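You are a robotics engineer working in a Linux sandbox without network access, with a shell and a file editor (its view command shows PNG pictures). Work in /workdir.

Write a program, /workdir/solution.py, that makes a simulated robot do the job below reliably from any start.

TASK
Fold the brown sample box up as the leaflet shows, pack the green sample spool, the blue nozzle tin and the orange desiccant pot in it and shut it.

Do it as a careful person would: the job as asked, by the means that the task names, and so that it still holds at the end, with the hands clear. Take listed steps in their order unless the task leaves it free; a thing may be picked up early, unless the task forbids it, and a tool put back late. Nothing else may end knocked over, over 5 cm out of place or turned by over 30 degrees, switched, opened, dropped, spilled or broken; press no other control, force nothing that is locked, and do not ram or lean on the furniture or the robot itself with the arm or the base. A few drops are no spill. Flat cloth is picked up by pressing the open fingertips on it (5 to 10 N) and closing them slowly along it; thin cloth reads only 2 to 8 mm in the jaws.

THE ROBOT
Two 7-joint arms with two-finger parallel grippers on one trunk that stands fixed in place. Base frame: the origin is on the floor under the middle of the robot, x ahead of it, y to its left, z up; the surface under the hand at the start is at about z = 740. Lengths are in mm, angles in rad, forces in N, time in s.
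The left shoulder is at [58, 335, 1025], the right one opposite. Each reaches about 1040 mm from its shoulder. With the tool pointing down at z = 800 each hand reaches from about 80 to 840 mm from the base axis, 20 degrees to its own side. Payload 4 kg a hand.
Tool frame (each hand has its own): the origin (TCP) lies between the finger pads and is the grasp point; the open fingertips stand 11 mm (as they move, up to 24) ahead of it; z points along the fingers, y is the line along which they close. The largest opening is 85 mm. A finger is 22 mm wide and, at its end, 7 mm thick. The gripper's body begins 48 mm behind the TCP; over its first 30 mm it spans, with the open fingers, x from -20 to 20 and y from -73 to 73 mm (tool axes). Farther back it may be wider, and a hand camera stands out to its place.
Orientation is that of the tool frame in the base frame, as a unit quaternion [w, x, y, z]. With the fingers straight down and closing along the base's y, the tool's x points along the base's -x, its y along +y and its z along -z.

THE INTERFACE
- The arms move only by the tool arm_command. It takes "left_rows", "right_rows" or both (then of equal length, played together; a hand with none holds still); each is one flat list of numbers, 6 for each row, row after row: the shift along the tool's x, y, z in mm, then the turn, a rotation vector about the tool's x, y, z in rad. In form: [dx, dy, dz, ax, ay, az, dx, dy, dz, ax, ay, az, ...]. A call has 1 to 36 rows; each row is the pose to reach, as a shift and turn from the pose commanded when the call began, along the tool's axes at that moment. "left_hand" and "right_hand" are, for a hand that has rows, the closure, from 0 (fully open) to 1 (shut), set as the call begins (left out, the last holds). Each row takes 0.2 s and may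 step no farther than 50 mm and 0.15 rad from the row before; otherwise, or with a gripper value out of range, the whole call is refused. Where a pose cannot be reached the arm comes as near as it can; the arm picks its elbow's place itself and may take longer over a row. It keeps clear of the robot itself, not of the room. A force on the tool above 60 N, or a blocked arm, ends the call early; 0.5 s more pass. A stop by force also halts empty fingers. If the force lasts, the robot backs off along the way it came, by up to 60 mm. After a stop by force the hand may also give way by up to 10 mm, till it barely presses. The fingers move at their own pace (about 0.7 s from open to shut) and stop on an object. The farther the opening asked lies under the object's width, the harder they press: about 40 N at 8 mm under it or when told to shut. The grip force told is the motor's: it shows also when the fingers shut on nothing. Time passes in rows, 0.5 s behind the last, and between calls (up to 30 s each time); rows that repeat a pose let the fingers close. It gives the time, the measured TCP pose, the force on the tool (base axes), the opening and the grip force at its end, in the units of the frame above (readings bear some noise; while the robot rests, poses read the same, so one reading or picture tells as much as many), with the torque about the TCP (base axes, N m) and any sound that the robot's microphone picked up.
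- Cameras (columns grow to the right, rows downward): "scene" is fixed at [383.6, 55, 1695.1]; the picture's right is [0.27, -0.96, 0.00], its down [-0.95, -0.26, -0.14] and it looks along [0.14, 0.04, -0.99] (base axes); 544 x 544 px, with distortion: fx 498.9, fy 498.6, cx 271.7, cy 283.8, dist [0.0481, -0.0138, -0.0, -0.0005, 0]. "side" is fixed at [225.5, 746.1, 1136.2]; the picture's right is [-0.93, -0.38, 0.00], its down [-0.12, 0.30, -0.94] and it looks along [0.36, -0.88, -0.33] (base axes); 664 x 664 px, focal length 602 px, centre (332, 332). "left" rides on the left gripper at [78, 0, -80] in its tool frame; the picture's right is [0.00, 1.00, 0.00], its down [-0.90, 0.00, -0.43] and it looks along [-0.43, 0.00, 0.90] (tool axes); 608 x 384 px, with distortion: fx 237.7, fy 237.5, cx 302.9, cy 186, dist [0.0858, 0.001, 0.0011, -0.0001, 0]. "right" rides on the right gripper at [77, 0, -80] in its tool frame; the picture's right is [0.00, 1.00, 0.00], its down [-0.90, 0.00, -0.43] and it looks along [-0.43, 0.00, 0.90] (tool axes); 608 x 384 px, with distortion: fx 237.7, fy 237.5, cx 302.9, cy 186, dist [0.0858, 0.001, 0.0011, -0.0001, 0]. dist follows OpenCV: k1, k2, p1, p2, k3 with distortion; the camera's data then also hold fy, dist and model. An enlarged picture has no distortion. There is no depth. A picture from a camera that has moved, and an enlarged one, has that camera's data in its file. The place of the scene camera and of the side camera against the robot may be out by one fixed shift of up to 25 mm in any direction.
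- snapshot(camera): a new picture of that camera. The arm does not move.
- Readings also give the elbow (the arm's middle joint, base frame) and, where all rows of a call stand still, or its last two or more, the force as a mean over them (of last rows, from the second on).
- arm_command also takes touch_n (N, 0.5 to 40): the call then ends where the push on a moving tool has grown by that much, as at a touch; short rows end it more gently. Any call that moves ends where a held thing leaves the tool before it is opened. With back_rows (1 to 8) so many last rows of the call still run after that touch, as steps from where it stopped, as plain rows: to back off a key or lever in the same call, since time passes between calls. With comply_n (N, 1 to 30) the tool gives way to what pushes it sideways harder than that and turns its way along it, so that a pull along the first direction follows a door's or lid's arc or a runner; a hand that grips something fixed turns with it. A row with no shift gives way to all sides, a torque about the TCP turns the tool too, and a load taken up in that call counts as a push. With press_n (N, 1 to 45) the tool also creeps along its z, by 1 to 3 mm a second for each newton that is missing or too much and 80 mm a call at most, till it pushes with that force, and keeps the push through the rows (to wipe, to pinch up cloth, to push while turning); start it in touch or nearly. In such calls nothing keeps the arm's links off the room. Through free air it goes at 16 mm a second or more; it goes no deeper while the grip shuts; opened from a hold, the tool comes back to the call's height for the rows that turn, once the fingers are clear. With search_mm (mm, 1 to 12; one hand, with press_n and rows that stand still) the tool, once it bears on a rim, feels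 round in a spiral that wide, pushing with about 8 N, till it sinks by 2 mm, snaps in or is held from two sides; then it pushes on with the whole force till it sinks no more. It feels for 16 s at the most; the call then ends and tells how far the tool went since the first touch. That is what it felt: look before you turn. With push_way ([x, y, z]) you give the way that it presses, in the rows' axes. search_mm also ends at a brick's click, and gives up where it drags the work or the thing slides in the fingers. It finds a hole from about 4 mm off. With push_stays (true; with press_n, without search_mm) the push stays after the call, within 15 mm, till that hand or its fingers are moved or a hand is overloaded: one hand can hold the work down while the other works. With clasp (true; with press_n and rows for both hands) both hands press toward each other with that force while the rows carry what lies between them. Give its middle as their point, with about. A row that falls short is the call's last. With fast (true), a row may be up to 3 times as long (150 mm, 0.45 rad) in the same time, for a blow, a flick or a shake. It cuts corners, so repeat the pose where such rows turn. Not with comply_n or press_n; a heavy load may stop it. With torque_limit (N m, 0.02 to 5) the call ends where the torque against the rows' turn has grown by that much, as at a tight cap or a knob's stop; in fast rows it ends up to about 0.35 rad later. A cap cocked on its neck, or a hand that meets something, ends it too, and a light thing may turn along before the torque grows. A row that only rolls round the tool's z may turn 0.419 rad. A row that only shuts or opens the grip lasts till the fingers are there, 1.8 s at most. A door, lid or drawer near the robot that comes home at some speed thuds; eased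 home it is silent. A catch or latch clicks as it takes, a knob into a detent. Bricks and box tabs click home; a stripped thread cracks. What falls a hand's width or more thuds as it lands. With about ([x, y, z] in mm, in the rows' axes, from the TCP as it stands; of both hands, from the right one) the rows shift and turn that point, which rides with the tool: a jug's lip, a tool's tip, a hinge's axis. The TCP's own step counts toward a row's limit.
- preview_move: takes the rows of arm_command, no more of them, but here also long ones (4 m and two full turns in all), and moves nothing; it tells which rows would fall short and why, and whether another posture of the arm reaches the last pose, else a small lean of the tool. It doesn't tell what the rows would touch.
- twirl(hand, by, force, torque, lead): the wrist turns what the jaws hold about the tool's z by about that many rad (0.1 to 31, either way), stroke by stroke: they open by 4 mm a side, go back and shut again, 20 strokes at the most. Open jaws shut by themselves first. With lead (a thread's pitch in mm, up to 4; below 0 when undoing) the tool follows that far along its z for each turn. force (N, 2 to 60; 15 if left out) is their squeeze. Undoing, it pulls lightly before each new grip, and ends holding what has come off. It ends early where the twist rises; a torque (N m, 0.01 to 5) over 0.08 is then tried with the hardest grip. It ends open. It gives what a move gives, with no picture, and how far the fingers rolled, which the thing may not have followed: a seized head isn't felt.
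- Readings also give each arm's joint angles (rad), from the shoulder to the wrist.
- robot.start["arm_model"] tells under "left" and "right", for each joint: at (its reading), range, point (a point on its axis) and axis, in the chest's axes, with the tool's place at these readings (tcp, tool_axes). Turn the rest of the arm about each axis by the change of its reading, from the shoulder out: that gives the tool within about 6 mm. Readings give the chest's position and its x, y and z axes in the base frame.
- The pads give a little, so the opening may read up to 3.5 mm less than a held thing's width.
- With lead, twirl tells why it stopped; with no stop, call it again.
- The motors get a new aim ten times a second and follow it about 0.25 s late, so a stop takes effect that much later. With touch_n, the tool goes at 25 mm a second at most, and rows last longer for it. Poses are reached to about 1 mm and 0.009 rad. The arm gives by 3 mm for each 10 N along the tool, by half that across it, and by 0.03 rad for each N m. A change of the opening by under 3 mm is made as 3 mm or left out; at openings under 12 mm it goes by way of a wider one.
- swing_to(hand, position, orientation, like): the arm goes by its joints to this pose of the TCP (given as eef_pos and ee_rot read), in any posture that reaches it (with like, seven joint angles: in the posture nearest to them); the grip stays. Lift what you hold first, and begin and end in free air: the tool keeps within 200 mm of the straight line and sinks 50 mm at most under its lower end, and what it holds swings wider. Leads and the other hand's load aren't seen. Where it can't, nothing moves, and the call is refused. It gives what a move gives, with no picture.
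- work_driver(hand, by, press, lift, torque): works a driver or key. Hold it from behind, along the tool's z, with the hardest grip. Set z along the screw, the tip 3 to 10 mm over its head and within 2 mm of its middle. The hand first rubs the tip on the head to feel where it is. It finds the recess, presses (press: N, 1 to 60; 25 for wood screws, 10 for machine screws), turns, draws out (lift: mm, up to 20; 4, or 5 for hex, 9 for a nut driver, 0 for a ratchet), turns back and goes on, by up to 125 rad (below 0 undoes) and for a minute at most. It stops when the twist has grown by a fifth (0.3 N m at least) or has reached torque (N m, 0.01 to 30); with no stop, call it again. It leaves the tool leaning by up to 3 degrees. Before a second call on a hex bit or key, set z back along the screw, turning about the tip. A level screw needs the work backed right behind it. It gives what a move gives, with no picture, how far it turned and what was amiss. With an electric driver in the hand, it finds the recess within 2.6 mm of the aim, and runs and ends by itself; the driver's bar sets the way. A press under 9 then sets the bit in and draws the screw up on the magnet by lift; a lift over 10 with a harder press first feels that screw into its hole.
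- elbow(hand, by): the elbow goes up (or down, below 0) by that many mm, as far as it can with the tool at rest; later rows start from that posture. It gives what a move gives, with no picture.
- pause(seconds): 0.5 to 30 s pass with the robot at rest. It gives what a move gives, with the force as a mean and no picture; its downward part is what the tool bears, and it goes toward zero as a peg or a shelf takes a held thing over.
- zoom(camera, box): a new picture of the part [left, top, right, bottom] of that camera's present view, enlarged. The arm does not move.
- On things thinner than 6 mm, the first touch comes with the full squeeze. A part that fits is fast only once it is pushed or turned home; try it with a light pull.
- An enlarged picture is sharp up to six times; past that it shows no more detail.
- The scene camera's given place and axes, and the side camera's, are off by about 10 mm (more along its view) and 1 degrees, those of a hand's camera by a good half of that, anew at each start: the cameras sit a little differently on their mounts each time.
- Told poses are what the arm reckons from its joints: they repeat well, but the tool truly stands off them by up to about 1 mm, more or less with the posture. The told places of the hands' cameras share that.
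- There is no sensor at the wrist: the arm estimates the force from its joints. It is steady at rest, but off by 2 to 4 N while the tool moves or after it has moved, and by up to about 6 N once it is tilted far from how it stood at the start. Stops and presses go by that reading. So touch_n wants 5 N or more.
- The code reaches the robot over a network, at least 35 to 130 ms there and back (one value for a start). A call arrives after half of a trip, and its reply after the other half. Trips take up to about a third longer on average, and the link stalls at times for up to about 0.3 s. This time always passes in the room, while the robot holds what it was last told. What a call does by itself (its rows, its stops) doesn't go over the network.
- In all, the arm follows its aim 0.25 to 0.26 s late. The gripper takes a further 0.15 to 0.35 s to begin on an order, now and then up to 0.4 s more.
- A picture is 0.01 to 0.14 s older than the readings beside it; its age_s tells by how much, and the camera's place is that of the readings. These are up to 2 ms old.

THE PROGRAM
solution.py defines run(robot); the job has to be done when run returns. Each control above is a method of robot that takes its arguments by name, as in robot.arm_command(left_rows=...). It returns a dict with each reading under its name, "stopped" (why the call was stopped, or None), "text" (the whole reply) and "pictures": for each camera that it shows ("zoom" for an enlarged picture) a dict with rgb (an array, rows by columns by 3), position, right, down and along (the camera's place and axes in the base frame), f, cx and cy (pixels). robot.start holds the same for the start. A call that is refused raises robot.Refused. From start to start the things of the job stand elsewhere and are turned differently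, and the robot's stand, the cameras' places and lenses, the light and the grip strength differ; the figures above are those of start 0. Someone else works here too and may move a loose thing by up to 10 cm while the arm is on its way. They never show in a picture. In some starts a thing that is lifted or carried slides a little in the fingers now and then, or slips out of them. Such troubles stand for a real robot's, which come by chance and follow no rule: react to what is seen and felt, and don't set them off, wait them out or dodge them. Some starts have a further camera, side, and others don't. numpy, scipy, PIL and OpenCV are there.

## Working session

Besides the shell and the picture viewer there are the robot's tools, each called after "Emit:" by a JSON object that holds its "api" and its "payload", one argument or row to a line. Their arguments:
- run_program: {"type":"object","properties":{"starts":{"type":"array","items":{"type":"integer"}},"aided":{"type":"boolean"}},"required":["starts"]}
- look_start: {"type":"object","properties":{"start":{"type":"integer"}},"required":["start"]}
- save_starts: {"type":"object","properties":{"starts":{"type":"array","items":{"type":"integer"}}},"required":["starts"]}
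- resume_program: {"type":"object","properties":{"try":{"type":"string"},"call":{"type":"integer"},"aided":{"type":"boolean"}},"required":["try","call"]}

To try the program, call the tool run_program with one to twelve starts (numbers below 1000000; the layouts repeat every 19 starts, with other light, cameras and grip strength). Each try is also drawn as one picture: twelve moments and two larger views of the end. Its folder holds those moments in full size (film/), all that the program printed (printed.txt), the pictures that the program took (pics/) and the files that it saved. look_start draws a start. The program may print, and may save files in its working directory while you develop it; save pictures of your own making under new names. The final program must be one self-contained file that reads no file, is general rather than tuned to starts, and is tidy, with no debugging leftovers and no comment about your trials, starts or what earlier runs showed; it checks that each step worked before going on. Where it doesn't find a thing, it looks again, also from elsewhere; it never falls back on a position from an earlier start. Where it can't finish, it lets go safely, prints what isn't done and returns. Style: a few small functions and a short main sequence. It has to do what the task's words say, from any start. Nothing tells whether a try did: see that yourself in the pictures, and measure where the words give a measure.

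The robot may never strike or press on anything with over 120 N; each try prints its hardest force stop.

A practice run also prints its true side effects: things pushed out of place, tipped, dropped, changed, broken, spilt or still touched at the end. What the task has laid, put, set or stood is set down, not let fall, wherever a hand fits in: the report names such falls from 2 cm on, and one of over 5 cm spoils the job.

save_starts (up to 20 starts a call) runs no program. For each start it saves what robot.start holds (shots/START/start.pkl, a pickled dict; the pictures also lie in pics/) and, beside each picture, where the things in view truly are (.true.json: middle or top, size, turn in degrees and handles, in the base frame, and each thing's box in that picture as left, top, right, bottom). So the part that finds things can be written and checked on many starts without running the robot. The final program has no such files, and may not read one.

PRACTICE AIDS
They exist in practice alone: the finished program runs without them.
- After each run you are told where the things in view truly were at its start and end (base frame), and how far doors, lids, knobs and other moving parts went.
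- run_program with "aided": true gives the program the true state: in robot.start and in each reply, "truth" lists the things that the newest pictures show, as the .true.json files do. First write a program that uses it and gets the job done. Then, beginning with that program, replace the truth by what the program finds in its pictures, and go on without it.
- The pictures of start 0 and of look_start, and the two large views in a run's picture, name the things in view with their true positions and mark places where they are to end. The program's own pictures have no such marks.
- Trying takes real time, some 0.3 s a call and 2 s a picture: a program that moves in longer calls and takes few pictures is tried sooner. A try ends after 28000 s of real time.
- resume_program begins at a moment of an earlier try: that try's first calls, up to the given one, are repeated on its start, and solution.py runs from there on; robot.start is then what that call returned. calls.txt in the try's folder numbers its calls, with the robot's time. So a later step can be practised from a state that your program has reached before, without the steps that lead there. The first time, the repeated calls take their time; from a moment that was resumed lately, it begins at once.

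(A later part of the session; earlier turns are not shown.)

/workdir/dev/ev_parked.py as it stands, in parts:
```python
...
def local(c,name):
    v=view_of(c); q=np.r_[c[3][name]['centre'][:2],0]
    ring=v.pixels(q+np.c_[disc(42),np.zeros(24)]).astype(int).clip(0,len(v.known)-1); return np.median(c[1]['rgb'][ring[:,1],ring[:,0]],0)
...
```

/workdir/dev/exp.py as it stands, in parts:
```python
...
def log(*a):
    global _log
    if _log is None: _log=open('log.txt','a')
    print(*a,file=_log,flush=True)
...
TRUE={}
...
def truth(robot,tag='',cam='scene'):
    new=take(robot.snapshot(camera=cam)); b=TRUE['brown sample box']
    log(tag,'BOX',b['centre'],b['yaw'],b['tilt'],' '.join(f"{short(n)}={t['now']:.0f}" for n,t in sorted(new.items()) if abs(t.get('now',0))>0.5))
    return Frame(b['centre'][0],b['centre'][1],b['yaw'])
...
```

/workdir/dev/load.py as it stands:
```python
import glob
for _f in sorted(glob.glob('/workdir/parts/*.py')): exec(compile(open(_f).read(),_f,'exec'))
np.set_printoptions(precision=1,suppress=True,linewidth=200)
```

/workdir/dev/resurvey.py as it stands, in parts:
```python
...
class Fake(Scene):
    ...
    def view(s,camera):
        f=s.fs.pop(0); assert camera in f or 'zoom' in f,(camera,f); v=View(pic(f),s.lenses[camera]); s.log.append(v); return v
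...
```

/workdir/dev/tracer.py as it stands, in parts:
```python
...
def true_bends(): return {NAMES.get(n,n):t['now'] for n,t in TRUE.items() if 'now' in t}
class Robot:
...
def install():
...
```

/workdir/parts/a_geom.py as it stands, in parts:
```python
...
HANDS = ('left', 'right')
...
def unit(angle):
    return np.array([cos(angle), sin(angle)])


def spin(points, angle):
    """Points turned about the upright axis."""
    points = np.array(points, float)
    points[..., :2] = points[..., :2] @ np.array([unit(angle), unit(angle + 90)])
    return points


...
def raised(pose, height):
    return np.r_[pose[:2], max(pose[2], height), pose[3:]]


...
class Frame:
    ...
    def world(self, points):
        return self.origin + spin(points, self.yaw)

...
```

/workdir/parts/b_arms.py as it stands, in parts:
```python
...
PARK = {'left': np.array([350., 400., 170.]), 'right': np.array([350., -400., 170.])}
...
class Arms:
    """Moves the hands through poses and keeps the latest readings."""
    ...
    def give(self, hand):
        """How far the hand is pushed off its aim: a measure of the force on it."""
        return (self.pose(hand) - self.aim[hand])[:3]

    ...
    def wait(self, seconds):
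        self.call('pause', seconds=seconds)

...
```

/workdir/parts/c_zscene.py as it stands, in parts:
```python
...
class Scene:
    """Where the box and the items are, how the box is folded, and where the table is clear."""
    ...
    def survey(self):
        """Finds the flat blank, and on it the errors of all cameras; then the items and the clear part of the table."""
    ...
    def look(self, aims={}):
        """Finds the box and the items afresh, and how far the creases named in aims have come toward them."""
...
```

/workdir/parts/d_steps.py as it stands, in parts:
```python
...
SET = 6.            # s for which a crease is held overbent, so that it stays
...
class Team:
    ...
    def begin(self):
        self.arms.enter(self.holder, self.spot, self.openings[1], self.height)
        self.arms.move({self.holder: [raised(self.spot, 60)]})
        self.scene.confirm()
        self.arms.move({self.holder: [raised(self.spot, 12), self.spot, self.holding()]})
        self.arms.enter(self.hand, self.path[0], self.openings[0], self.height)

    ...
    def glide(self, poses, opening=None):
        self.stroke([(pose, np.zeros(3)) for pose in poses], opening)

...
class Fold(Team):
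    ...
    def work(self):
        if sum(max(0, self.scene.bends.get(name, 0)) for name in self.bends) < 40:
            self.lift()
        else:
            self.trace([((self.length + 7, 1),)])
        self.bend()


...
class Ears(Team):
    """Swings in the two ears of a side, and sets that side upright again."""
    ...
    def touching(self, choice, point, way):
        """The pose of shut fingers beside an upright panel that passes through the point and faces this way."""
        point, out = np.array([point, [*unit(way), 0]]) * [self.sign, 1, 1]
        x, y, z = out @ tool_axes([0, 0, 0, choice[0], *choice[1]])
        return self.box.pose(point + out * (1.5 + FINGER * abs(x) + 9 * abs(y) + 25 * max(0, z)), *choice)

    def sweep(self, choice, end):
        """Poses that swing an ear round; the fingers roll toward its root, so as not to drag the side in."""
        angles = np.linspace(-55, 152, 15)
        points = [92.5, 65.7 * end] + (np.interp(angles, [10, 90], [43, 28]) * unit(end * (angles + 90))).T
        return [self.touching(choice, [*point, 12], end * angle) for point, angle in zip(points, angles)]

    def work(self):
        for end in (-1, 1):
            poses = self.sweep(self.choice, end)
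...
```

View /tmp/a.png

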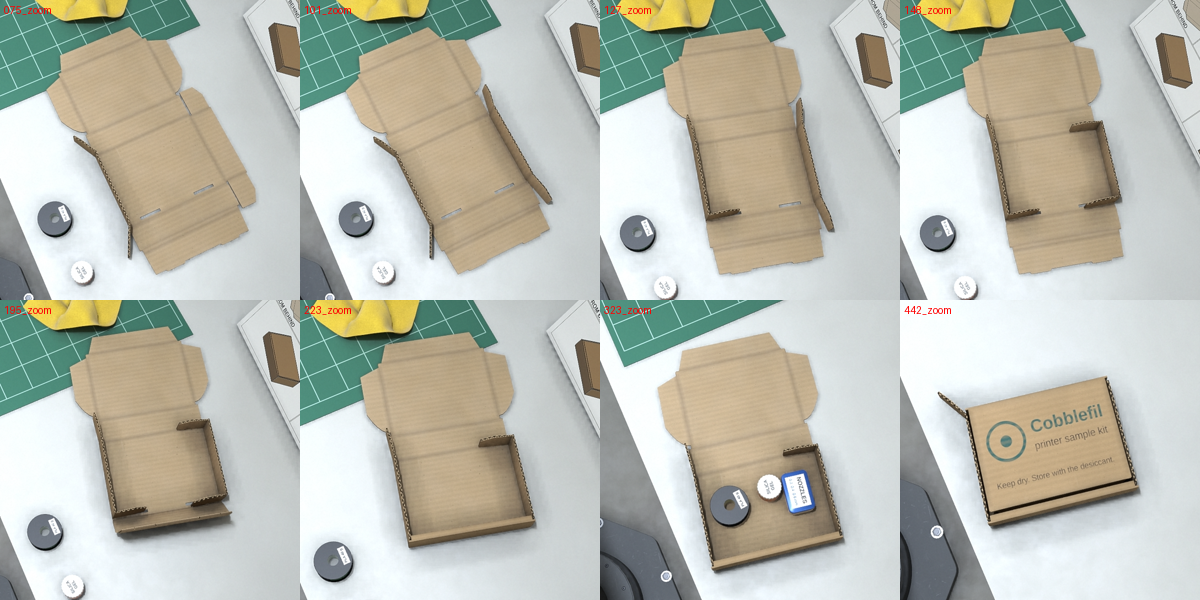

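```bash
cd /workdir && cat dev/exp.py dev/tracer.py dev/traced.sh; sed -n 84,103p runs/133_start103/calls.txt | cut -c1-100 | tr '\n' ';'; ls runs/133_start103; sed -n 215,390p parts/d_steps.py
```

```text
from load import *
import pickle
_log=None
def log(*a):
    global _log
    if _log is None: _log=open('log.txt','a')
    print(*a,file=_log,flush=True)
def short(n): return {'lid':'lid','lid flap':'flap','front wall':'fw','wall top':'top','inner wall':'iw','back wall':'bw'}.get(n,''.join(w[0] for w in n.split()).upper())
TRUE={}
def take(rep):
    new={t['name'].replace('brown sample box ',''):t for t in rep.get('truth',[]) or []}
    TRUE.update(new); return new
def truth(robot,tag='',cam='scene'):
    new=take(robot.snapshot(camera=cam)); b=TRUE['brown sample box']
    log(tag,'BOX',b['centre'],b['yaw'],b['tilt'],' '.join(f"{short(n)}={t['now']:.0f}" for n,t in sorted(new.items()) if abs(t.get('now',0))>0.5))
    return Frame(b['centre'][0],b['centre'][1],b['yaw'])
def resume(robot):
    robot.start=dict(robot.pause(seconds=0.5)); return Arms(robot)
def say(A,F,*hs,tag=''):
    for h in hs: log(f"  {tag} t{A.reading['clock']:.0f} {h[0]} tip",F.local(A.pose(h)[:3]),'give',spin(A.give(h),-F.yaw),'F',spin(A.reading[h+'_contact_force'],-F.yaw),'w',A.opening(h))
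_cams={}
def view(robot,p,size=130,cam='side'):
    if cam not in _cams or cam in HANDS: _cams[cam]=robot.snapshot(camera=cam)['pictures'][cam]
    c=_cams[cam]; H,W=c['rgb'].shape[:2]
    d=p+[0,0,740]-c['position']; z=d@c['along']; u=c['cx']+c['f']*(d@c['right'])/z; v=c['cy']+c['f']*(d@c['down'])/z; r=size*c['f']/z
    return take(robot.zoom(camera=cam,box=[int(max(0,u-r)),int(max(0,v-r)),int(min(W,u+r)),int(min(H,v+r))]))
class Aided:
    """Stands in for the vision."""
    def __init__(s,robot): s.robot=robot; take(robot.start); s.look()
    def look(s,tag=''):
        s.box=truth(s.robot,tag); return s.box
    def item(s,name):
        t=TRUE[name]; return Frame(*t['centre'][:2],t['yaw'])
    def obstacles(s,but=None):
        return np.array([[*t['centre'][:2],t['centre'][2]-740,np.hypot(*t['size'][:2])/2*(0.75 if 'tin' not in n else 1)] for n,t in TRUE.items() if n in ITEMS and n!=but]+[[0,0,-999,1]])

def spy(A):
    """Logs stops and sounds."""
    call=A.call
    def c(control,**k):
        r=call(control,**k)
        h=re.findall('heard:.*',r['text'])
        if r['stopped'] or h or 'short by' in r['text']: log(f"  t{r['clock']:.0f}",(r['stopped'] or '')[:70],h,re.findall('.*short by.*',r['text']))
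        return r
    A.call=c; return A
def items(F): log('  items',{n.split()[-1]:(F.local(np.array(t['centre'])-[0,0,740]).round().tolist(),round(wrap(t['yaw']-F.yaw)),t['tilt']) for n,t in TRUE.items() if n in ITEMS})
"""Runs the real program with logging against the truth (when aided)."""
import load
from exp import *
import time,traceback,json
N=[0]; LAST={}
def tb():
    b=TRUE.get('brown sample box'); return b and Frame(*b['centre'][:2],b['yaw'])
NAMES={'lid flap':'flap','left lid wing':'left wing','right lid wing':'right wing'}
def true_bends(): return {NAMES.get(n,n):t['now'] for n,t in TRUE.items() if 'now' in t}
class Robot:
    def __init__(s,r): s.r=r; s.start=r.start; s.Refused=r.Refused; take(r.start); s.clock=0; s.n=0
    def __getattr__(s,name):
        def f(**k):
            r=getattr(s.r,name)(**k); s.n+=1; LAST['new']=take(r) if name in('snapshot','zoom') else {}; s.clock=r.get('clock',s.clock)
            if name in('snapshot','zoom'): c='zoom' if name=='zoom' else k['camera']; LAST[c]=r['pictures'][c]; LAST[c+'_new']=LAST['new']
            if name=='preview_move' and 'short by' in r['text']: log('   preview',len(k),LAST.get('room'),re.findall('.*short by.*',r['text'])[0][:150])
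            if name=='swing_to': log(f'   ! #{s.n} swing',k['hand'],np.array(r[k['hand']+'_joint angles']),f't{s.clock:.0f}')
            for hd in HANDS:
                J=r.get(hd+'_joint angles')
                if J is not None:
                    if (J[1]<0)!=LAST.get(hd+'flip',False): log(f'   ! #{s.n} {hd} j2 now {J[1]:.2f}',np.array(J),r[hd+'_eef_pos'],r[hd+'_elbow'])
                    LAST[hd+'flip']=J[1]<0
                    if name=='arm_command': print(s.n,hd,*J,*r[hd+'_eef_pos'],*r[hd+'_ee_rot'],*r[hd+'_elbow'],file=open('joints.txt','a'))
            h=re.findall('heard:.*',r['text'])
            if r.get('stopped') or h or ('short by' in r['text'] and name!='preview_move'): log(f"   t{s.clock:.0f} #{s.n}",(r.get('stopped') or '')[:70],*h,*[x[:120] for x in re.findall('.*short by.*',r['text'])])
            return r
        return f
def pack(p): return {**p,'rgb':cv2.imencode('.png',p['rgb'])[1]}
def state(S): return dict(box=np.r_[S.box.origin[:2],S.box.yaw],bends=dict(S.bends),top=S.top,stowed=set(S.stowed),items={n:np.r_[f.origin[:2],f.yaw] for n,f in S.items.items()},lenses={c:(l.error.copy(),l.white) for c,l in S.lenses.items()},aim={h:a.copy() for h,a in S.arms.aim.items()})
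def install():
    look=Scene.look
    def look2(S,aims={}):
        before=state(S); t=time.time()
        try: look(S,aims)
        finally:
            R=S.arms.robot; T=tb(); B=true_bends(); new=set(LAST.get('scene_new',{}))|set(LAST.get('zoom_new',{})); new={NAMES.get(n,n) for n in new}
            pickle.dump(dict(before=before,after=state(S),aims=aims,wide=pack(LAST['scene']),close=pack(LAST.get('zoom',LAST['scene'])),true=dict(TRUE),new=new),open(f'look{R.n:03d}.pkl','wb'))
            d=lambda f,g:np.r_[g.local(f.origin)[:2],wrap(f.yaw-g.yaw)]
            msg=f'  look t{R.clock:.0f} #{R.n} box {np.r_[S.box.origin[:2],S.box.yaw]}'
            if T: msg+=f' err {d(S.box,T)} '+' '.join(f"{short(n)}={B[n]:.0f}"+(f'~{S.bends[n]:.0f}' if n in aims else '') for n in B if n in aims or (abs(B[n])>1.5 and abs(B[n]-LAST.get('B',{}).get(n,0))>4))
            else: msg+=' '+' '.join(f'{short(n)}~{S.bends[n]:.0f}' for n in aims)
            LAST['B']=B
            for n in ITEMS:
                f=S.items.get(n); t=TRUE.get(n)
                if not f: msg+=f' NO {n[-4:]}'
                elif t and np.linalg.norm(f.origin[:2]-t['centre'][:2])>5: msg+=f" {n[-4:]} off {f.origin[:2]-t['centre'][:2]}"
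                if t and t.get('tilt',0)>10: msg+=f" {n[-4:]} tilt {t['tilt']}"
            log(msg)
    Scene.look=look2
    att=load.attempt
    def att2(S,step):
        log(type(step).__name__,getattr(step,'name',''),step.hand,f'{step.cost:.0f}',step.choice if step.choice is not None else '',*(['room',LAST['room'][0]] if isinstance(step,Team) else []))
        ok=att(S,step)
        if not ok: log('  NOT DONE')
        if isinstance(step,Pack) and tb() and step.name in TRUE: log('   at',tb().local(np.array(TRUE[step.name]['centre'])-[0,0,740]))
        if isinstance(step,(Shut,Seat)) and tb(): log('   END',' '.join(f"{short(n)}={t['now']:.0f}"+(f"@{t['centre'][2]-740:.0f}" if short(n) in('flap','lid') else '') for n,t in TRUE.items() if 'now' in t and short(n) in ('flap','lid','bw','top','iw','LLW','RLW')))
        return ok
    load.attempt=att2
    fi=load.find_item
    def fi2(view,item,lk,middle,stray):
        f=fi(view,item,lk,middle,stray)
        if stray<20:
            n=[n for n in ITEMS if ITEMS[n] is item][0]; t=TRUE.get(n)
            view.known=0*view.known; log('   hover',round(match(view,lk,[item.shape],f.origin if f else middle,2 if f else 14,[f.yaw if f else 0])[1],2),f and (f.origin[:2]-middle[:2]),t and f and f.origin[:2]-t['centre'][:2])
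        return f
    load.find_item=fi2
    bp=load.best_pair
    def bp2(*a):
        r=bp(*a); LAST['room']=r[2] and (round(r[1]),r[2].hand,r[2].path[0].round(),r[3].path[0].round()); return r
    load.best_pair=bp2
    load.print=lambda *a:log('  !',*a)
def traced(robot):
    install()
    try: load.run(Robot(robot))
    except Exception: log(traceback.format_exc())
def restore(robot,run,n):
    """The scene as it was after look n of that run."""
    install(); d=pickle.load(open(glob.glob(f'/workdir/runs/{run}*/look{n:03d}.pkl')[0],'rb'))['after']
    robot.start=dict(robot.pause(seconds=0.5)); R=Robot(robot); R.n=n+1; A=Arms(R); A.aim=d['aim']; S=Scene(A)
    S.box=Frame(*d['box']); S.bends=d['bends']; S.top=d['top']; S.stowed=d.get('stowed',set()); S.items={n:Frame(*v) for n,v in d['items'].items()}
    for c,(e,w) in d['lenses'].items(): S.lenses[c].error,S.lenses[c].white=e,w
    return S

def spyglass(S,names,point=(0,-66,30),size=120,cam='side'):
    """Logs true bends after every stroke."""
    R=S.arms.robot; stroke=Team.stroke
    def lk(tag=''):
        new=view(R.r,S.box.world(point),size,cam); B=true_bends(); R.n+=1
        log(f'    t{R.clock:.0f}',tag,' '.join(f"{short(n)}={B[n]:.0f}"+('' if n in {NAMES.get(k,k) for k in new} else '?') for n in names if n in B),*[f'{h[0]} {spin(S.arms.give(h),-S.box.yaw)} w{S.arms.opening(h):.1f}/{S.arms.reading[h+"_gripper_force"]:.0f}N' for h in HANDS if S.arms.opening(h)>2 or not getattr(S,'brief',0)])
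    def st(T,*a,**k): stroke(T,*a,**k); lk()
    Team.stroke=st; return lk
#!/bin/bash
printf "import sys; sys.path.insert(0,'/workdir/dev')\nfrom tracer import traced as run\n" > /workdir/solution.py
84 205.2 s arm_command;85 206.7 s arm_command;86 206.8 s snapshot;87 208.2 s arm_command;88 213.6 s arm_command;89 215.0 s arm_command;90 218.9 s arm_command;91 225.5 s pause;92 228.7 s arm_command;93 233.4 s arm_command;94 240.0 s pause;95 242.6 s arm_command;96 244.7 s arm_command;97 246.9 s arm_command;98 250.8 s arm_command;99 252.3 s arm_command;100 256.5 s arm_command;101 256.6 s snapshot;102 257.0 s zoom;103 259.0 s preview_move;calls.txt
film
film.png
pics
printed.txt
solution.py

    def __init__(self, scene):
        super().__init__(scene, scene.box.part(0, -69, -90), (0, -20, 20), [(x, 45) for x in (-30, 0, 30)])

    def work(self):
        super().work()
        self.trace([((60, 50),)])


def drawback(opening):
    """How far the open fingertips stand behind the shut ones."""
    return 57 * (cos(5.9) - np.sqrt(1 - (opening / 114 - sin(5.9)) ** 2))


def straddling(crease, choice, place, opening, lean):
    """The pose of open jaws, leaning outward, whose inner pad ends at place, (out, up) from the crease."""
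    spot, heading, aside = choice
    out, up = place + opening / 2 * unit(-lean) - drawback(opening) * unit(90 - lean)
    return crease.pose([out, spot, up], heading, (lean, aside))


class Lock(Team):
    """One hand rolls the inner wall over the ears and pinches it; the other then presses its tabs home."""
    height, openings, bends = 110., (44, 0), {'front wall': 90, 'wall top': 84, 'inner wall': 96}
    # Bends of the three creases and the hand's lean, for each opening of the jaws.
    stages = [[((30, 24, 7), 10), ((49, 24, 7), 14), ((70, 30, 15), 20), ((86, 30, 18), 25), ((86, 36, 30), 25),
               ((87, 45, 45), 25)],
              [((90, 55, 55), 25)], [((90, 65, 63), 22)], [((90, 74, 68), 12)], [((90, 82, 71), 2)]]

    def __init__(self, scene):
        self.crease = scene.box.part(0, -69, -90)
        options = [(0., choice, [self.rolling(choice, *shape)[0] for stage in self.stages for shape in stage])
                   for choice in itertools.product((-35, 35), (-90, 90), (0, -10, 10))]
        holds = holder_options(scene.box, [[(x / 2, 45, FLOOR), (x, -64, 44)] for x in (-72, 72)])
        # A fingertip that leans outward would bear on the wall itself, and not drive the tabs down.
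        super().__init__(scene, options, [hold for hold in holds if hold[2][0][4:] @ unit(self.crease.yaw) < 1])

    def rolling(self, choice, bends, lean):
        """The pose, force and opening that hold the panels in this shape."""
        place = chain_end(Front.lengths, bends, 8) + 7 * np.clip((180 - lean - sum(bends)) / 15, 0, 1) * unit(-lean)
        opening = 44 if sum(bends) < 180 else (1.5 - place[0]) / cos(lean)
        return straddling(self.crease, choice, place, opening, lean), [0, 0, 3 * min(0, cos(sum(bends)))], opening

    def pinch(self, opening, pull=0.):
        """Moves the jaws on the doubled wall, low down, while the hand pulls it outward."""
        width = self.arms.opening(self.hand)
        pose = straddling(self.crease, self.choice, np.array([1.5 - width, 6]), width, 0)
        self.stroke([(pose, spin([pull, 0, 0], self.crease.yaw))] * 4, opening)

    def work(self):
        self.arms.clicks = 0
        for stage in self.stages:
            steps = [self.rolling(self.choice, *shape) for shape in stage]
            self.stroke([step[:2] for step in steps + steps[-1:] * 2], steps[-1][2])
        self.pinch(29)
        for _ in range(8):
            self.pinch(0, 14)
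            if self.arms.opening(self.hand) < 12.5:
                break
            self.pinch(self.arms.opening(self.hand) + 4, 14)
        self.pinch(0)
        floor, self.spot = self.spot, self.later[0]
        self.arms.move({self.holder: [floor, raised(floor, 62), raised(self.spot, 62), self.spot, self.holding()]})
        for self.weight in (30, 36, 42, 48):
            self.pinch(15)
            if self.arms.clicks >= 2:
                return
            self.pinch(0)
        self.pinch(70)
        raise Trouble('the tabs do not click')

    def done(self):
        return self.arms.clicks >= 2 or super().done()


# ---------------------------------------------------------------- folding the lid

class Wing(Fold):
    lengths, shapes = [31], np.linspace([20], [157], 13)

    def __init__(self, scene, side):
        sign, self.bends = SIDES[side], {f'{side} wing': 94}
        super().__init__(scene, scene.box.part(86.8 * sign, 187, 90 - 90 * sign), (0, -12, 12),
                         [(-48 * sign, y) for y in (160, 187, 210)])


class Flap(Fold):
    """Bends the flap only so far that it springs against the front wall, which keeps the lid shut."""
    lengths, shapes, bends = [32.4], np.linspace([20], [95], 13), {'flap': 59}

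    def __init__(self, scene):
        super().__init__(scene, scene.box.part(0, 238, 90), (0, -40, 40), [(x, 135) for x in (-50, 0, 50)])


BACK = 41.2         # the back wall's height


class Back(Team):
    """One hand holds a side wall; the other swings the back wall up by a wing, which keeps the lid straight."""
    height, weight, openings, bends = 185., 0., (30, 24), {'back wall': 40}

    def __init__(self, scene):
        self.crease = scene.box.part(0, 69, 90)
        options = [(0., choice, [self.on_wing(choice, bend) for bend in (0, 45, 90)])
                   for choice in itertools.product((-85.5, 85.5), (0, 180))]
        holds = [(0., None, [scene.box.pose([x, -28, 24], heading, (0, -lean))])
                 for x, heading, lean in itertools.product((-91.5, 91.5), (-90, 90), (20, 35))]
        super().__init__(scene, options, holds)

    def on_wing(self, choice, bend, off=0.):
        """The pose of jaws on a wing when the back wall stands at this angle, or drawn off it."""
        spot, heading = choice
        lean = 42 - 0.8 * bend
        out, up = chain_end([BACK + 62], [bend]) + 18 * unit(bend + 90) + off * unit(90 - lean)
        return self.crease.pose([out, spot, up], heading, (lean, 0))

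    def swing(self, bends, opening=None):
        self.glide([self.on_wing(self.choice, bend) for bend in bends], opening)

    def work(self):
        self.arms.grip(self.holder, 0)
        self.swing([0])
        self.swing([0] * 4, 0)
        self.swing(range(0, 91, 6))
        self.arms.wait(SET)
        self.swing(range(90, 50, -6))
        self.swing([54] * 4, 30)
        self.glide([self.on_wing(self.choice, 54, 40)])


class Shut(Team):
    """One hand rolls the lid over; the other backs the front wall, then tucks the flap in."""
    height, weight, bends = 185., 0., {'back wall': 87, 'lid': 92, 'flap': 89}
    # Bends of the back wall and the lid, how far from its crease the lid is pushed, the hand's lean and its push.
    roll = [(16, 0, 145, 45, 0), (20, 0, 104, 45, 0), (40, 0, 104, 45, 0), (55, 4, 100, 45, 0), (70, 8, 100, 40, 0),
            (72, 8, 36, 35, 0), (80, 9, 36, 28, 1), (90, 12, 36, 20, 2), (90, 25, 36, 15, 4), (90, 40, 36, 10, 4),
            (90, 52, 36, 8, 4), (89, 66, 36, 8, 4)]
    press = [(88, 78, 36, 0, 9), *[(88, 85, 36, 0, 13)] * 4]
    # The way of the other finger, (out, up) from the front wall's foot, its lean and its push.
    tuck = [((12, 28), 20, 0), ((0.5, 28), 20, 0), ((16, 36), 0, 0), ((16, 62), 0, 0), ((7, 62), 0, 0), ((0, 54), 0, 3),
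            ((-5, 49), 0, 4), ((-10, 45), 0, 5), ((-5, 45), 0, 0)]

    def __init__(self, scene):
        self.crease, self.front = scene.box.part(0, 69, 90), scene.box.part(0, -69, -90)
        choices = [(0, 0, (0, aside)) for aside in (0, -10, 10)]
        options = [(0., choice, [self.closing(choice, *shape)[0] for shape in self.roll[::2] + self.press[-1:]])
                   for choice in choices]
        holds = [(0., None, [at_crease(self.front, choice, place, tilt=lean)[0] for place, lean, _ in self.tuck])
                 for choice in choices]
        super().__init__(scene, options, holds)

    def closing(self, choice, wall, lid, reach, tilt, force):
        return at_crease(self.crease, choice, chain_end([BACK, reach], [wall, lid]), push(wall + lid, 0, force), tilt)

    def close(self, shapes):
        self.stroke([self.closing(self.choice, *shape) for shape in shapes])

    def work(self):
        way = [pressing(self.holder, pose, spin([-force, 0, 0], self.front.yaw))
               for pose, (*_, force) in zip(self.later, self.tuck[1:])]
        self.spot = way[0]
        self.close(self.roll)
        self.scene.bends.update({'back wall': 46, 'lid': 38})       # where the lid would spring back to
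        self.arms.move({self.holder: way[1:-1]})
        self.spot = way[-2]
        self.close(self.press)
        self.spot = way[-1]
        self.close(self.press[1:] + [(88, 82, 36, 0, 6)])
        self.arms.move({self.holder: [way[4], way[1]]})
        self.spot = way[1]
        self.close(self.roll[-2:-1])

    def done(self):
        return super().done() and not self.scene.in_sight
```

```bash
cd /workdir && grep -n "zoom" runs/133_start103/calls.txt | head -8 | tr '\n' ';'; cat > dev/rebuild.py <<'EOF'
"""Rebuilds the scene of an unaided run from its pictures, up to the nth zoom, for resume_program."""
import tracer
from tracer import *
import resurvey
def rebuild(robot,run,steps):
    F=resurvey.Fake(run); F.survey()
    for aims in steps:
        while 'zoom' not in F.fs[1]: F.fs.pop(0)
        if isinstance(aims,Frame): F.box=aims; aims={}
        F.look(aims); F.bends.update(aims)
    install(); robot.start=dict(robot.pause(seconds=0.5)); R=Robot(robot); S=Scene(Arms(R))
    for h in HANDS: S.arms.aim[h]=np.r_[PARK[h],S.arms.aim[h][3],0,0]
    S.box,S.bends,S.top,S.items,S.lenses=F.box,F.bends,F.top,F.items,F.lenses
    return S
def side(s): return {f'{s} side': 88, f'{s} front ear': -24, f'{s} back ear': -24}
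EOF
cat > solution.py <<'EOF'
import sys; sys.path.insert(0,'/workdir/dev')
from rebuild import *
def run(robot):
  try:
    S=rebuild(robot,'133_start103',[{},side('left'),side('right')])
    T=truth(robot,'start'); log('box',S.box.origin,S.box.yaw,T.local(S.box.origin))
    E=Ears(S,'left'); log(E.hand,E.choice,E.holder,E.spot)
    E.begin(); A=S.arms
    def lk(tag):
        view(robot,S.box.world([-90,-40,20]),150); view(robot,S.box.world([0,0,0]),200,'scene'); B=true_bends(); b=TRUE['brown sample box']
        log(tag,b['centre'],b['yaw'],b['tilt'],[B.get(n) for n in ('left side','left front ear','left back ear')],spin(A.give(E.hand),-S.box.yaw),spin(A.give(E.holder),-S.box.yaw))
    poses=E.sweep(E.choice,-1); E.glide([raised(poses[0],62)]+poses[:5]); lk('5')
    for i in range(5,15): E.glide([poses[i]]); lk(i)
  except Exception: log(traceback.format_exc())
EOF
```

```text
4:4 5.8 s zoom;22:22 40.4 s zoom;37:37 92.2 s zoom;59:59 140.2 s zoom;80:80 190.2 s zoom;102:102 257.0 s zoom;121:121 310.8 s zoom;166:166 362.4 s zoom;
```

Emit:
{"api": "resume_program", "payload": {
  "try": "133_start103",
  "call": 80,
  "aided": true
}}

```text
start 103: the program ran to its end; ended at 236 s after 46 calls; force stops 0; side effects: kit box is still touched; kit box left front ear is still touched; picture: runs/134_start103/film.png
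truly, at the start (base frame, mm): brown sample box middle [595.0, 10.0, 742.0], turned 0.0 degrees; green sample spool middle [362.0, 5.0, 752.0], turned 90.0 degrees; brown sample box inside top [595.0, 12.0, 743.0], turned 0.0 degrees; blue nozzle tin middle [411.0, -289.0, 750.0], turned -151.0 degrees; orange desiccant pot middle [367.0, -93.0, 754.0], turned 97.0 degrees; brown sample box left back ear middle [483.0, 99.0, 742.0], turned to 0.0 degrees (shut 90.0, open 0.0); brown sample box left side middle [483.0, 10.0, 742.0], turned to -0.0 degrees (shut 90.0, open 0.0); brown sample box left lid wing middle [493.0, 187.0, 743.0], turned to 0.0 degrees (shut 90.0, open 0.0); brown sample box back wall middle [595.0, 100.0, 742.0], turned to 0.5 degrees (shut 90.0, open 0.0); brown sample box lid middle [595.0, 184.0, 743.0], turned to 0.2 degrees (shut 90.0, open 0.0); brown sample box inner wall middle [595.0, -127.0, 742.0], turned to 0.0 degrees (shut 90.0, open 0.0); brown sample box left front ear middle [483.0, -82.0, 742.0], turned to 0.0 degrees (shut 90.0, open 0.0); brown sample box wall top middle [595.0, -104.0, 742.0], turned to 0.0 degrees (shut 90.0, open 0.0); brown sample box lid flap middle [595.0, 264.0, 744.0], turned to -0.0 degrees (shut 90.0, open 0.0); brown sample box front wall middle [595.0, -80.0, 742.0], turned to 0.0 degrees (shut 90.0, open 0.0); brown sample box right back ear middle [707.0, 99.0, 742.0], turned to 0.0 degrees (shut 90.0, open 0.0)
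truly, at the end (base frame, mm): brown sample box middle [567.0, 20.0, 741.0], turned -6.0 degrees; green sample spool middle [362.0, 5.0, 752.0], turned 90.0 degrees; brown sample box inside top [567.0, 22.0, 743.0], turned -6.0 degrees; blue nozzle tin middle [411.0, -289.0, 750.0], turned -151.0 degrees; orange desiccant pot middle [367.0, -93.0, 754.0], turned 97.0 degrees; brown sample box left front ear middle [486.0, -17.0, 763.0], turned to 141.8 degrees (shut 90.0, open 0.0); brown sample box right side middle [660.0, 11.0, 762.0], turned to 85.5 degrees (shut 90.0, open 0.0); brown sample box left side middle [475.0, 30.0, 762.0], turned to 87.8 degrees (shut 90.0, open 0.0); brown sample box front wall middle [558.0, -69.0, 742.0], turned to 0.1 degrees (shut 90.0, open 0.0); brown sample box right front ear middle [656.0, -80.0, 761.0], turned to -12.4 degrees (shut 90.0, open 0.0); brown sample box wall top middle [555.0, -93.0, 742.0], turned to 0.0 degrees (shut 90.0, open 0.0); brown sample box inner wall middle [553.0, -116.0, 742.0], turned to 0.0 degrees (shut 90.0, open 0.0); brown sample box right back ear middle [674.0, 98.0, 761.0], turned to -12.4 degrees (shut 90.0, open 0.0); brown sample box back wall middle [576.0, 110.0, 742.0], turned to 0.5 degrees (shut 90.0, open 0.0); brown sample box left back ear middle [474.0, 117.0, 761.0], turned to -26.2 degrees (shut 90.0, open 0.0); brown sample box lid middle [585.0, 194.0, 743.0], turned to 0.5 degrees (shut 90.0, open 0.0)
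truly, parts that move: brown sample box left back ear turns from 90 (shut) to 0 (open) degrees: 0 at the start, -53.7 to 0.2 on the way, -26.2 at the end; brown sample box left side turns from 90 (shut) to 0 (open) degrees: -0 at the start, -0 to 153 on the way, 87.8 at the end; brown sample box left lid wing turns from 90 (shut) to 0 (open) degrees: 0 at the start, 0 to 0.1 on the way, 0.1 at the end; brown sample box back wall turns from 90 (shut) to 0 (open) degrees: 0.5 at the start, 0.4 to 0.5 on the way, 0.5 at the end; brown sample box lid turns from 90 (shut) to 0 (open) degrees: 0.2 at the start, 0.2 to 0.5 on the way, 0.5 at the end; brown sample box inner wall turns from 90 (shut) to 0 (open) degrees: 0 at the start, 0 to 0 on the way, 0 at the end; brown sample box left front ear turns from 90 (shut) to 0 (open) degrees: 0 at the start, -53.8 to 141.9 on the way, 141.8 at the end; brown sample box wall top turns from 90 (shut) to 0 (open) degrees: 0 at the start, 0 to 0 on the way, 0 at the end
```

```bash
cd /workdir && cat runs/134_start103/log.txt
```

```text
start BOX [560.0, 11.0, 742.0] 1.0 0 LBE=-26 LFE=-26
box [561.   13.1   0. ] 0.9918300888339481 [1. 2. 0.]
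   preview 2 (30, 'right', array([426., -67.,  12., 136., -14., -14.]), array([611.,  39.,   2., -44.,   0.,   0.])) right hand would fall short: row 9, 10, 11, 17, 18, 19, 20, 21, 22, 23, 24, 25, 26 (row 9: joint 6, 7 at its end (1 is at the shoulder); short by 164.
   preview 1 (30, 'right', array([426., -67.,  12., 136., -14., -14.]), array([611.,  39.,   2., -44.,   0.,   0.])) right hand would fall short: row 5, 6, 7, 13, 14, 15, 16, 17, 18, 19, 20, 21, 22 (row 5: joint 6, 7 at its end (1 is at the shoulder); short by 164.0 
left (225, array([-14.1,  14.1])) right [611.4 -11.1   2.5  46.    0.    0. ]
5 [560.0, 11.0, 741.0] 1.0 0 [88.9, 0.5, -26.3] [-1.2 -0.7 -0.5] [ 7.6  3.2 21. ]
5 [560.0, 11.0, 741.0] 1.0 0 [88.9, 16.7, -26.3] [-1.6  0.2 -0.2] [ 7.6  3.2 21. ]
6 [560.0, 11.0, 741.0] 1.0 0 [88.9, 31.9, -26.3] [-1.4 -0.9  0.4] [ 7.5  3.2 21. ]
7 [560.0, 11.0, 741.0] 1.0 0 [89.0, 48.1, -26.3] [-1.2 -0.5  0. ] [ 7.6  3.2 21. ]
8 [560.0, 11.0, 741.0] 1.0 0 [90.5, 59.8, -26.3] [-1.5 -0.9  0. ] [ 7.6  3.2 21. ]
9 [560.0, 11.0, 741.0] 1.0 0 [92.2, 75.2, -26.3] [-1.5 -0.8  0.4] [ 7.6  3.2 21. ]
10 [561.0, 12.0, 741.0] 0.0 0 [92.3, 75.2, -26.3] [-4.9 -5.4  0.4] [ 7.8  3.7 21.1]
11 [564.0, 16.0, 741.0] -3.0 0 [92.3, 75.4, -26.3] [-6.6 -6.   1. ] [ 9.6  5.5 21.4]
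12 [567.0, 20.0, 741.0] -6.0 0 [92.2, 86.6, -26.2] [-3.7 -5.6  1.9] [10.3  6.7 21.5]
13 [567.0, 20.0, 741.0] -6.0 0 [91.3, 127.5, -26.2] [-0.6 -0.4  0.9] [10.2  6.9 21.5]
14 [567.0, 20.0, 741.0] -6.0 0 [87.8, 141.9, -26.2] [-1.2 -1.1 -0.4] [10.1  6.8 21.5]
```

```bash
cd /workdir && python3 - <<'EOF'
p='parts/d_steps.py'; s=open(p).read()
old=s[s.index("    def sweep(self, choice, end):"):s.index("    def work(self):\n        for end in (-1, 1):")]
new='''    def sweep(self, choice, end):
        """Poses that swing an ear round; the fingers rise and roll toward its root, so as not to drag it down."""
        angles = np.linspace(-55, 152, 15)
        points = [92.5, 65.7 * end] + (np.interp(angles, [10, 90], [43, 28]) * unit(end * (angles + 90))).T
        return [self.touching(choice, [*point, np.interp(angle, [35, 110], [10, 25])], end * angle)
                for point, angle in zip(points, angles)]

'''
open(p,'w').write(s.replace(old,new))
EOF
cat > solution.py <<'EOF'
import sys; sys.path.insert(0,'/workdir/dev')
from rebuild import *
def run(robot):
  try:
    S=rebuild(robot,'133_start103',[{},side('left'),side('right')])
    T=truth(robot,'start'); log('box',S.box.origin,S.box.yaw,T.local(S.box.origin))
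    E=Ears(S,'left'); log(E.hand,E.choice,E.holder,E.spot)
    E.begin(); A=S.arms
    def lk(tag):
        view(robot,S.box.world([-90,-40,20]),150); view(robot,S.box.world([0,0,0]),200,'scene'); B=true_bends(); b=TRUE['brown sample box']
        log(tag,b['centre'],b['yaw'],b['tilt'],[B.get(n) for n in ('left side','left front ear','left back ear')],spin(A.give(E.hand),-S.box.yaw),spin(A.give(E.holder),-S.box.yaw))
    for end in (-1,1):
        poses=E.sweep(E.choice,end); E.glide([raised(poses[0],62)]+poses[:6]); lk('5')
        for i in range(6,15): E.glide([poses[i]]); lk(i)
        A.wait(SET); E.glide(poses[:7:-1]+[raised(poses[8],62)]); lk('off')
    nudge = (110, 62), (110, 26), *[(88, 26)] * 3, (110, 26)
    E.glide([E.touching(E.choice, [x, 0, z], 0) for x, z in nudge]); lk('nudged')
  except Exception: log(traceback.format_exc())
EOF
```

```text
(no output)
```

Emit:
{"api": "resume_program", "payload": {
  "try": "133_start103",
  "call": 80,
  "aided": true
}}

```text
start 103: the program ran to its end; ended at 257 s after 76 calls; force stops 0; side effects: kit box is still touched; picture: runs/135_start103/film.png
truly, at the start (base frame, mm): brown sample box middle [595.0, 10.0, 742.0], turned 0.0 degrees; green sample spool middle [362.0, 5.0, 752.0], turned 90.0 degrees; brown sample box inside top [595.0, 12.0, 743.0], turned 0.0 degrees; blue nozzle tin middle [411.0, -289.0, 750.0], turned -151.0 degrees; orange desiccant pot middle [367.0, -93.0, 754.0], turned 97.0 degrees; brown sample box left back ear middle [483.0, 99.0, 742.0], turned to 0.0 degrees (shut 90.0, open 0.0); brown sample box left side middle [483.0, 10.0, 742.0], turned to -0.0 degrees (shut 90.0, open 0.0); brown sample box left lid wing middle [493.0, 187.0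, 743.0], turned to 0.0 degrees (shut 90.0, open 0.0); brown sample box back wall middle [595.0, 100.0, 742.0], turned to 0.5 degrees (shut 90.0, open 0.0); brown sample box lid middle [595.0, 184.0, 743.0], turned to 0.2 degrees (shut 90.0, open 0.0); brown sample box inner wall middle [595.0, -127.0, 742.0], turned to 0.0 degrees (shut 90.0, open 0.0); brown sample box left front ear middle [483.0, -82.0, 742.0], turned to 0.0 degrees (shut 90.0, open 0.0); brown sample box wall top middle [595.0, -104.0, 742.0], turned to 0.0 degrees (shut 90.0, open 0.0); brown sample box lid flap middle [595.0, 264.0, 744.0], turned to -0.0 degrees (shut 90.0, open 0.0); brown sample box front wall middle [595.0, -80.0, 742.0], turned to 0.0 degrees (shut 90.0, open 0.0); brown sample box right back ear middle [707.0, 99.0, 742.0], turned to 0.0 degrees (shut 90.0, open 0.0)
truly, at the end (base frame, mm): brown sample box middle [560.0, 11.0, 741.0], turned 1.0 degrees; green sample spool middle [362.0, 5.0, 752.0], turned 90.0 degrees; brown sample box inside top [560.0, 13.0, 743.0], turned 1.0 degrees; blue nozzle tin middle [411.0, -289.0, 750.0], turned -151.0 degrees; orange desiccant pot middle [367.0, -93.0, 754.0], turned 97.0 degrees; brown sample box right side middle [653.0, 12.0, 762.0], turned to 85.5 degrees (shut 90.0, open 0.0); brown sample box left back ear middle [488.0, 79.0, 765.0], turned to 82.7 degrees (shut 90.0, open 0.0); brown sample box right back ear middle [657.0, 101.0, 761.0], turned to -12.4 degrees (shut 90.0, open 0.0); brown sample box back wall middle [559.0, 101.0, 742.0], turned to 0.6 degrees (shut 90.0, open 0.0); brown sample box left side middle [466.0, 10.0, 762.0], turned to 82.0 degrees (shut 90.0, open 0.0); brown sample box left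 lid wing middle [456.0, 187.0, 743.0], turned to 0.1 degrees (shut 90.0, open 0.0); brown sample box right front ear middle [660.0, -79.0, 761.0], turned to -12.4 degrees (shut 90.0, open 0.0); brown sample box front wall middle [561.0, -79.0, 742.0], turned to 0.1 degrees (shut 90.0, open 0.0); brown sample box lid middle [559.0, 185.0, 743.0], turned to 0.3 degrees (shut 90.0, open 0.0); brown sample box wall top middle [561.0, -103.0, 742.0], turned to -0.0 degrees (shut 90.0, open 0.0); brown sample box left front ear middle [492.0, -57.0, 765.0], turned to 85.3 degrees (shut 90.0, open 0.0)
truly, parts that move: brown sample box left back ear turns from 90 (shut) to 0 (open) degrees: 0 at the start, -26.3 to 141.9 on the way, 82.7 at the end; brown sample box left side turns from 90 (shut) to 0 (open) degrees: -0 at the start, -0 to 92.2 on the way, 82 at the end; brown sample box left lid wing turns from 90 (shut) to 0 (open) degrees: 0 at the start, 0 to 0.1 on the way, 0.1 at the end; brown sample box back wall turns from 90 (shut) to 0 (open) degrees: 0.5 at the start, 0.5 to 0.6 on the way, 0.6 at the end; brown sample box lid turns from 90 (shut) to 0 (open) degrees: 0.2 at the start, 0.2 to 0.4 on the way, 0.3 at the end; brown sample box inner wall turns from 90 (shut) to 0 (open) degrees: 0 at the start, 0 to 0 on the way, -0 at the end; brown sample box left front ear turns from 90 (shut) to 0 (open) degrees: 0 at the start, -26.3 to 145.2 on the way, 85.3 at the end; brown sample box wall top turns from 90 (shut) to 0 (open) degrees: 0 at the start, 0 to 0 on the way, -0 at the end
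```

```bash
cd /workdir && grep -v preview runs/135_start103/log.txt
```

```text
start BOX [560.0, 11.0, 742.0] 1.0 0 LBE=-26 LFE=-26
box [561.   13.1   0. ] 0.9918300888339481 [1. 2. 0.]
right (45, array([-14.1, -14.1])) left [610.5  38.9   2.5 -44.    0.    0. ]
5 [560.0, 11.0, 741.0] 1.0 0 [88.9, 16.8, -26.3] [-0.2 -1.   0.6] [ 6.  -4.9 20.2]
6 [560.0, 11.0, 741.0] 1.0 0 [88.8, 33.5, -26.3] [-0.2 -0.3  0.1] [ 6.  -4.9 20.2]
7 [560.0, 11.0, 741.0] 1.0 0 [87.4, 48.8, -26.3] [-0.6 -0.4  0.2] [ 6.  -4.9 20.2]
8 [560.0, 11.0, 741.0] 1.0 0 [86.4, 63.5, -26.3] [ 0.1 -0.2 -0. ] [ 6.  -4.9 20.2]
9 [560.0, 11.0, 741.0] 1.0 0 [85.0, 76.6, -26.3] [-0.4 -0.4  0.4] [ 6.1 -4.9 20.2]
10 [560.0, 11.0, 741.0] 1.0 0 [83.6, 90.2, -26.3] [-0.2 -0.2  0.4] [ 6.1 -4.9 20.2]
11 [560.0, 11.0, 741.0] 1.0 0 [83.1, 106.5, -26.3] [-0.  -0.5 -0. ] [ 6.1 -4.9 20.2]
12 [560.0, 11.0, 741.0] 1.0 0 [82.9, 123.2, -26.3] [-0.6 -0.5  0.3] [ 6.1 -4.9 20.2]
13 [560.0, 11.0, 741.0] 1.0 0 [81.3, 140.3, -26.3] [-0.3  0.3  0.2] [ 6.1 -4.9 20.2]
14 [560.0, 11.0, 741.0] 1.0 0 [80.1, 145.2, -26.3] [-0.2 -0.3  0. ] [ 6.1 -4.9 20.2]
off [560.0, 11.0, 741.0] 1.0 0 [77.7, 85.3, -26.2] [ 0.  -0.3  0.2] [ 6.1 -5.  20.2]
5 [560.0, 11.0, 741.0] 1.0 0 [82.3, 85.3, 20.0] [ 0.2 -0.1 -0.6] [ 6.1 -5.  20.2]
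6 [560.0, 11.0, 741.0] 1.0 0 [86.6, 85.3, 35.1] [-0.   0.4  0.3] [ 6.1 -5.  20.2]
7 [560.0, 11.0, 741.0] 1.0 0 [91.7, 85.3, 51.1] [-0.2  0.6  0. ] [ 6.1 -5.  20.2]
8 [560.0, 11.0, 741.0] 1.0 0 [92.2, 85.3, 64.5] [ 0.3 -0.2  0.1] [ 6.1 -5.  20.2]
9 [560.0, 11.0, 741.0] 1.0 0 [92.1, 85.3, 75.2] [ 0.4 -0.1  0.3] [ 6.1 -5.  20.2]
10 [560.0, 11.0, 741.0] 1.0 0 [91.8, 85.3, 87.0] [ 0.6 -0.   0.2] [ 6.1 -5.  20.2]
11 [560.0, 11.0, 741.0] 1.0 0 [90.6, 85.3, 98.2] [-0.1  0.2  0.2] [ 6.1 -5.  20.2]
12 [560.0, 11.0, 741.0] 1.0 0 [90.7, 85.3, 116.2] [ 0.1 -0.3  0.2] [ 6.1 -5.  20.2]
13 [560.0, 11.0, 741.0] 1.0 0 [88.3, 85.3, 130.6] [0.1 0.2 0.6] [ 6.1 -5.  20.2]
14 [560.0, 11.0, 741.0] 1.0 0 [84.8, 85.3, 141.6] [-0.6  0.3  0.3] [ 6.1 -5.  20.2]
   t257 #30  right hand out of reach, approached as far as the arm can: row 9 (row 9: the arm would meet the other arm; short by 7.0 
Traceback (most recent call last):
  File "solution.py", line 15, in run
    A.wait(SET); E.glide(poses[:7:-1]+[raised(poses[8],62)]); lk('off')
                 ~~~~~~~^^^^^^^^^^^^^^^^^^^^^^^^^^^^^^^^^^^^
  File "/workdir/parts/d_steps.py", line 72, in glide
    self.stroke([(pose, np.zeros(3)) for pose in poses], opening)
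    ~~~~~~~~~~~^^^^^^^^^^^^^^^^^^^^^^^^^^^^^^^^^^^^^^^^^^^^^^^^^^
  File "/workdir/parts/d_steps.py", line 68, in stroke
    self.arms.move({self.hand: work, self.holder: [self.holding(force) for _, force in steps]},
    ~~~~~~~~~~~~~~^^^^^^^^^^^^^^^^^^^^^^^^^^^^^^^^^^^^^^^^^^^^^^^^^^^^^^^^^^^^^^^^^^^^^^^^^^^^^
  File "/workdir/parts/b_arms.py", line 135, in move
    raise Trouble('a pose is out of reach')
load.Trouble: a pose is out of reach
```

```bash
cd /workdir && for d in runs/10[389]_* runs/11[0-3]_*; do [ -f $d/log.txt ] && grep -h "^Ears" $d/log.txt | sed "s/room.*//; s/array//; s/^/${d#runs\/} /" | tr '\n' ' ' && echo; done | grep Ears | sed 's/ [0-9]*_start[0-9]* / /'
```

```text
103_start40 Ears  left 10 (90, (0, 0))  Ears  right 21 (0, ([ 7.1, -7.1]))  
103_start41 Ears  left 10 (180, ([-10.,   0.]))  Ears  right 9 (90, (0, 0))  
103_start42 Ears  left 11 (180, ([-7.1, -7.1]))  Ears  right 10 (90, (0, 0))  
103_start43 Ears  left 9 (90, (0, 0))  Ears  right 10 (0, ([10.,  0.]))  
103_start46 Ears  left 15 (225, ([-14.1,  14.1]))  Ears  right 29 (90, ([-14.1, -14.1]))  
103_start50 Ears  left 10 (180, ([-10.,   0.]))  Ears  right 10 (90, (0, 0))  
108_start45 Ears  left 11 (180, ([-10.,   0.]))  Ears  right 11 (0, ([ 7.1, -7.1]))  
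108_start47 Ears  left 13 (270, ([-10.,   0.]))  Ears  right 21 (90, ([ -0., -20.]))  
108_start48 Ears  left 9 (90, (0, 0))  Ears  right 9 (45, (0, 0))  
108_start51 Ears  right 20 (225, (0, 0))  Ears  left 10 (0, ([10.,  0.]))  
108_start53 Ears  left 15 (180, ([-14.1, -14.1]))  Ears  right 12 (90, ([10.,  0.]))  
108_start54 Ears  right 9 (270, (0, 0))  Ears  left 9 (0, ([10.,  0.]))  
109_start38 Ears  left 9 (90, (0, 0))  Ears  right 9 (0, ([10.,  0.]))  
109_start39 Ears  left 10 (180, ([-10.,   0.]))  Ears  right 9 (90, (0, 0))  
109_start44 Ears  left 10 (135, (0, 0))  Ears  right 9 (90, (0, 0))  
109_start49 Ears  left 10 (180, ([-10.,   0.]))  Ears  right 10 (90, (0, 0))  
109_start52 Ears  left 10 (180, ([-10.,   0.]))  Ears  right 9 (90, (0, 0))  
109_start55 Ears  left 10 (180, ([-10.,   0.]))  Ears  right 13 (45, ([ 14.1, -14.1]))  
109_start56 Ears  left 10 (180, ([-10.,   0.]))  Ears  right 10 (90, (0, 0))  
```

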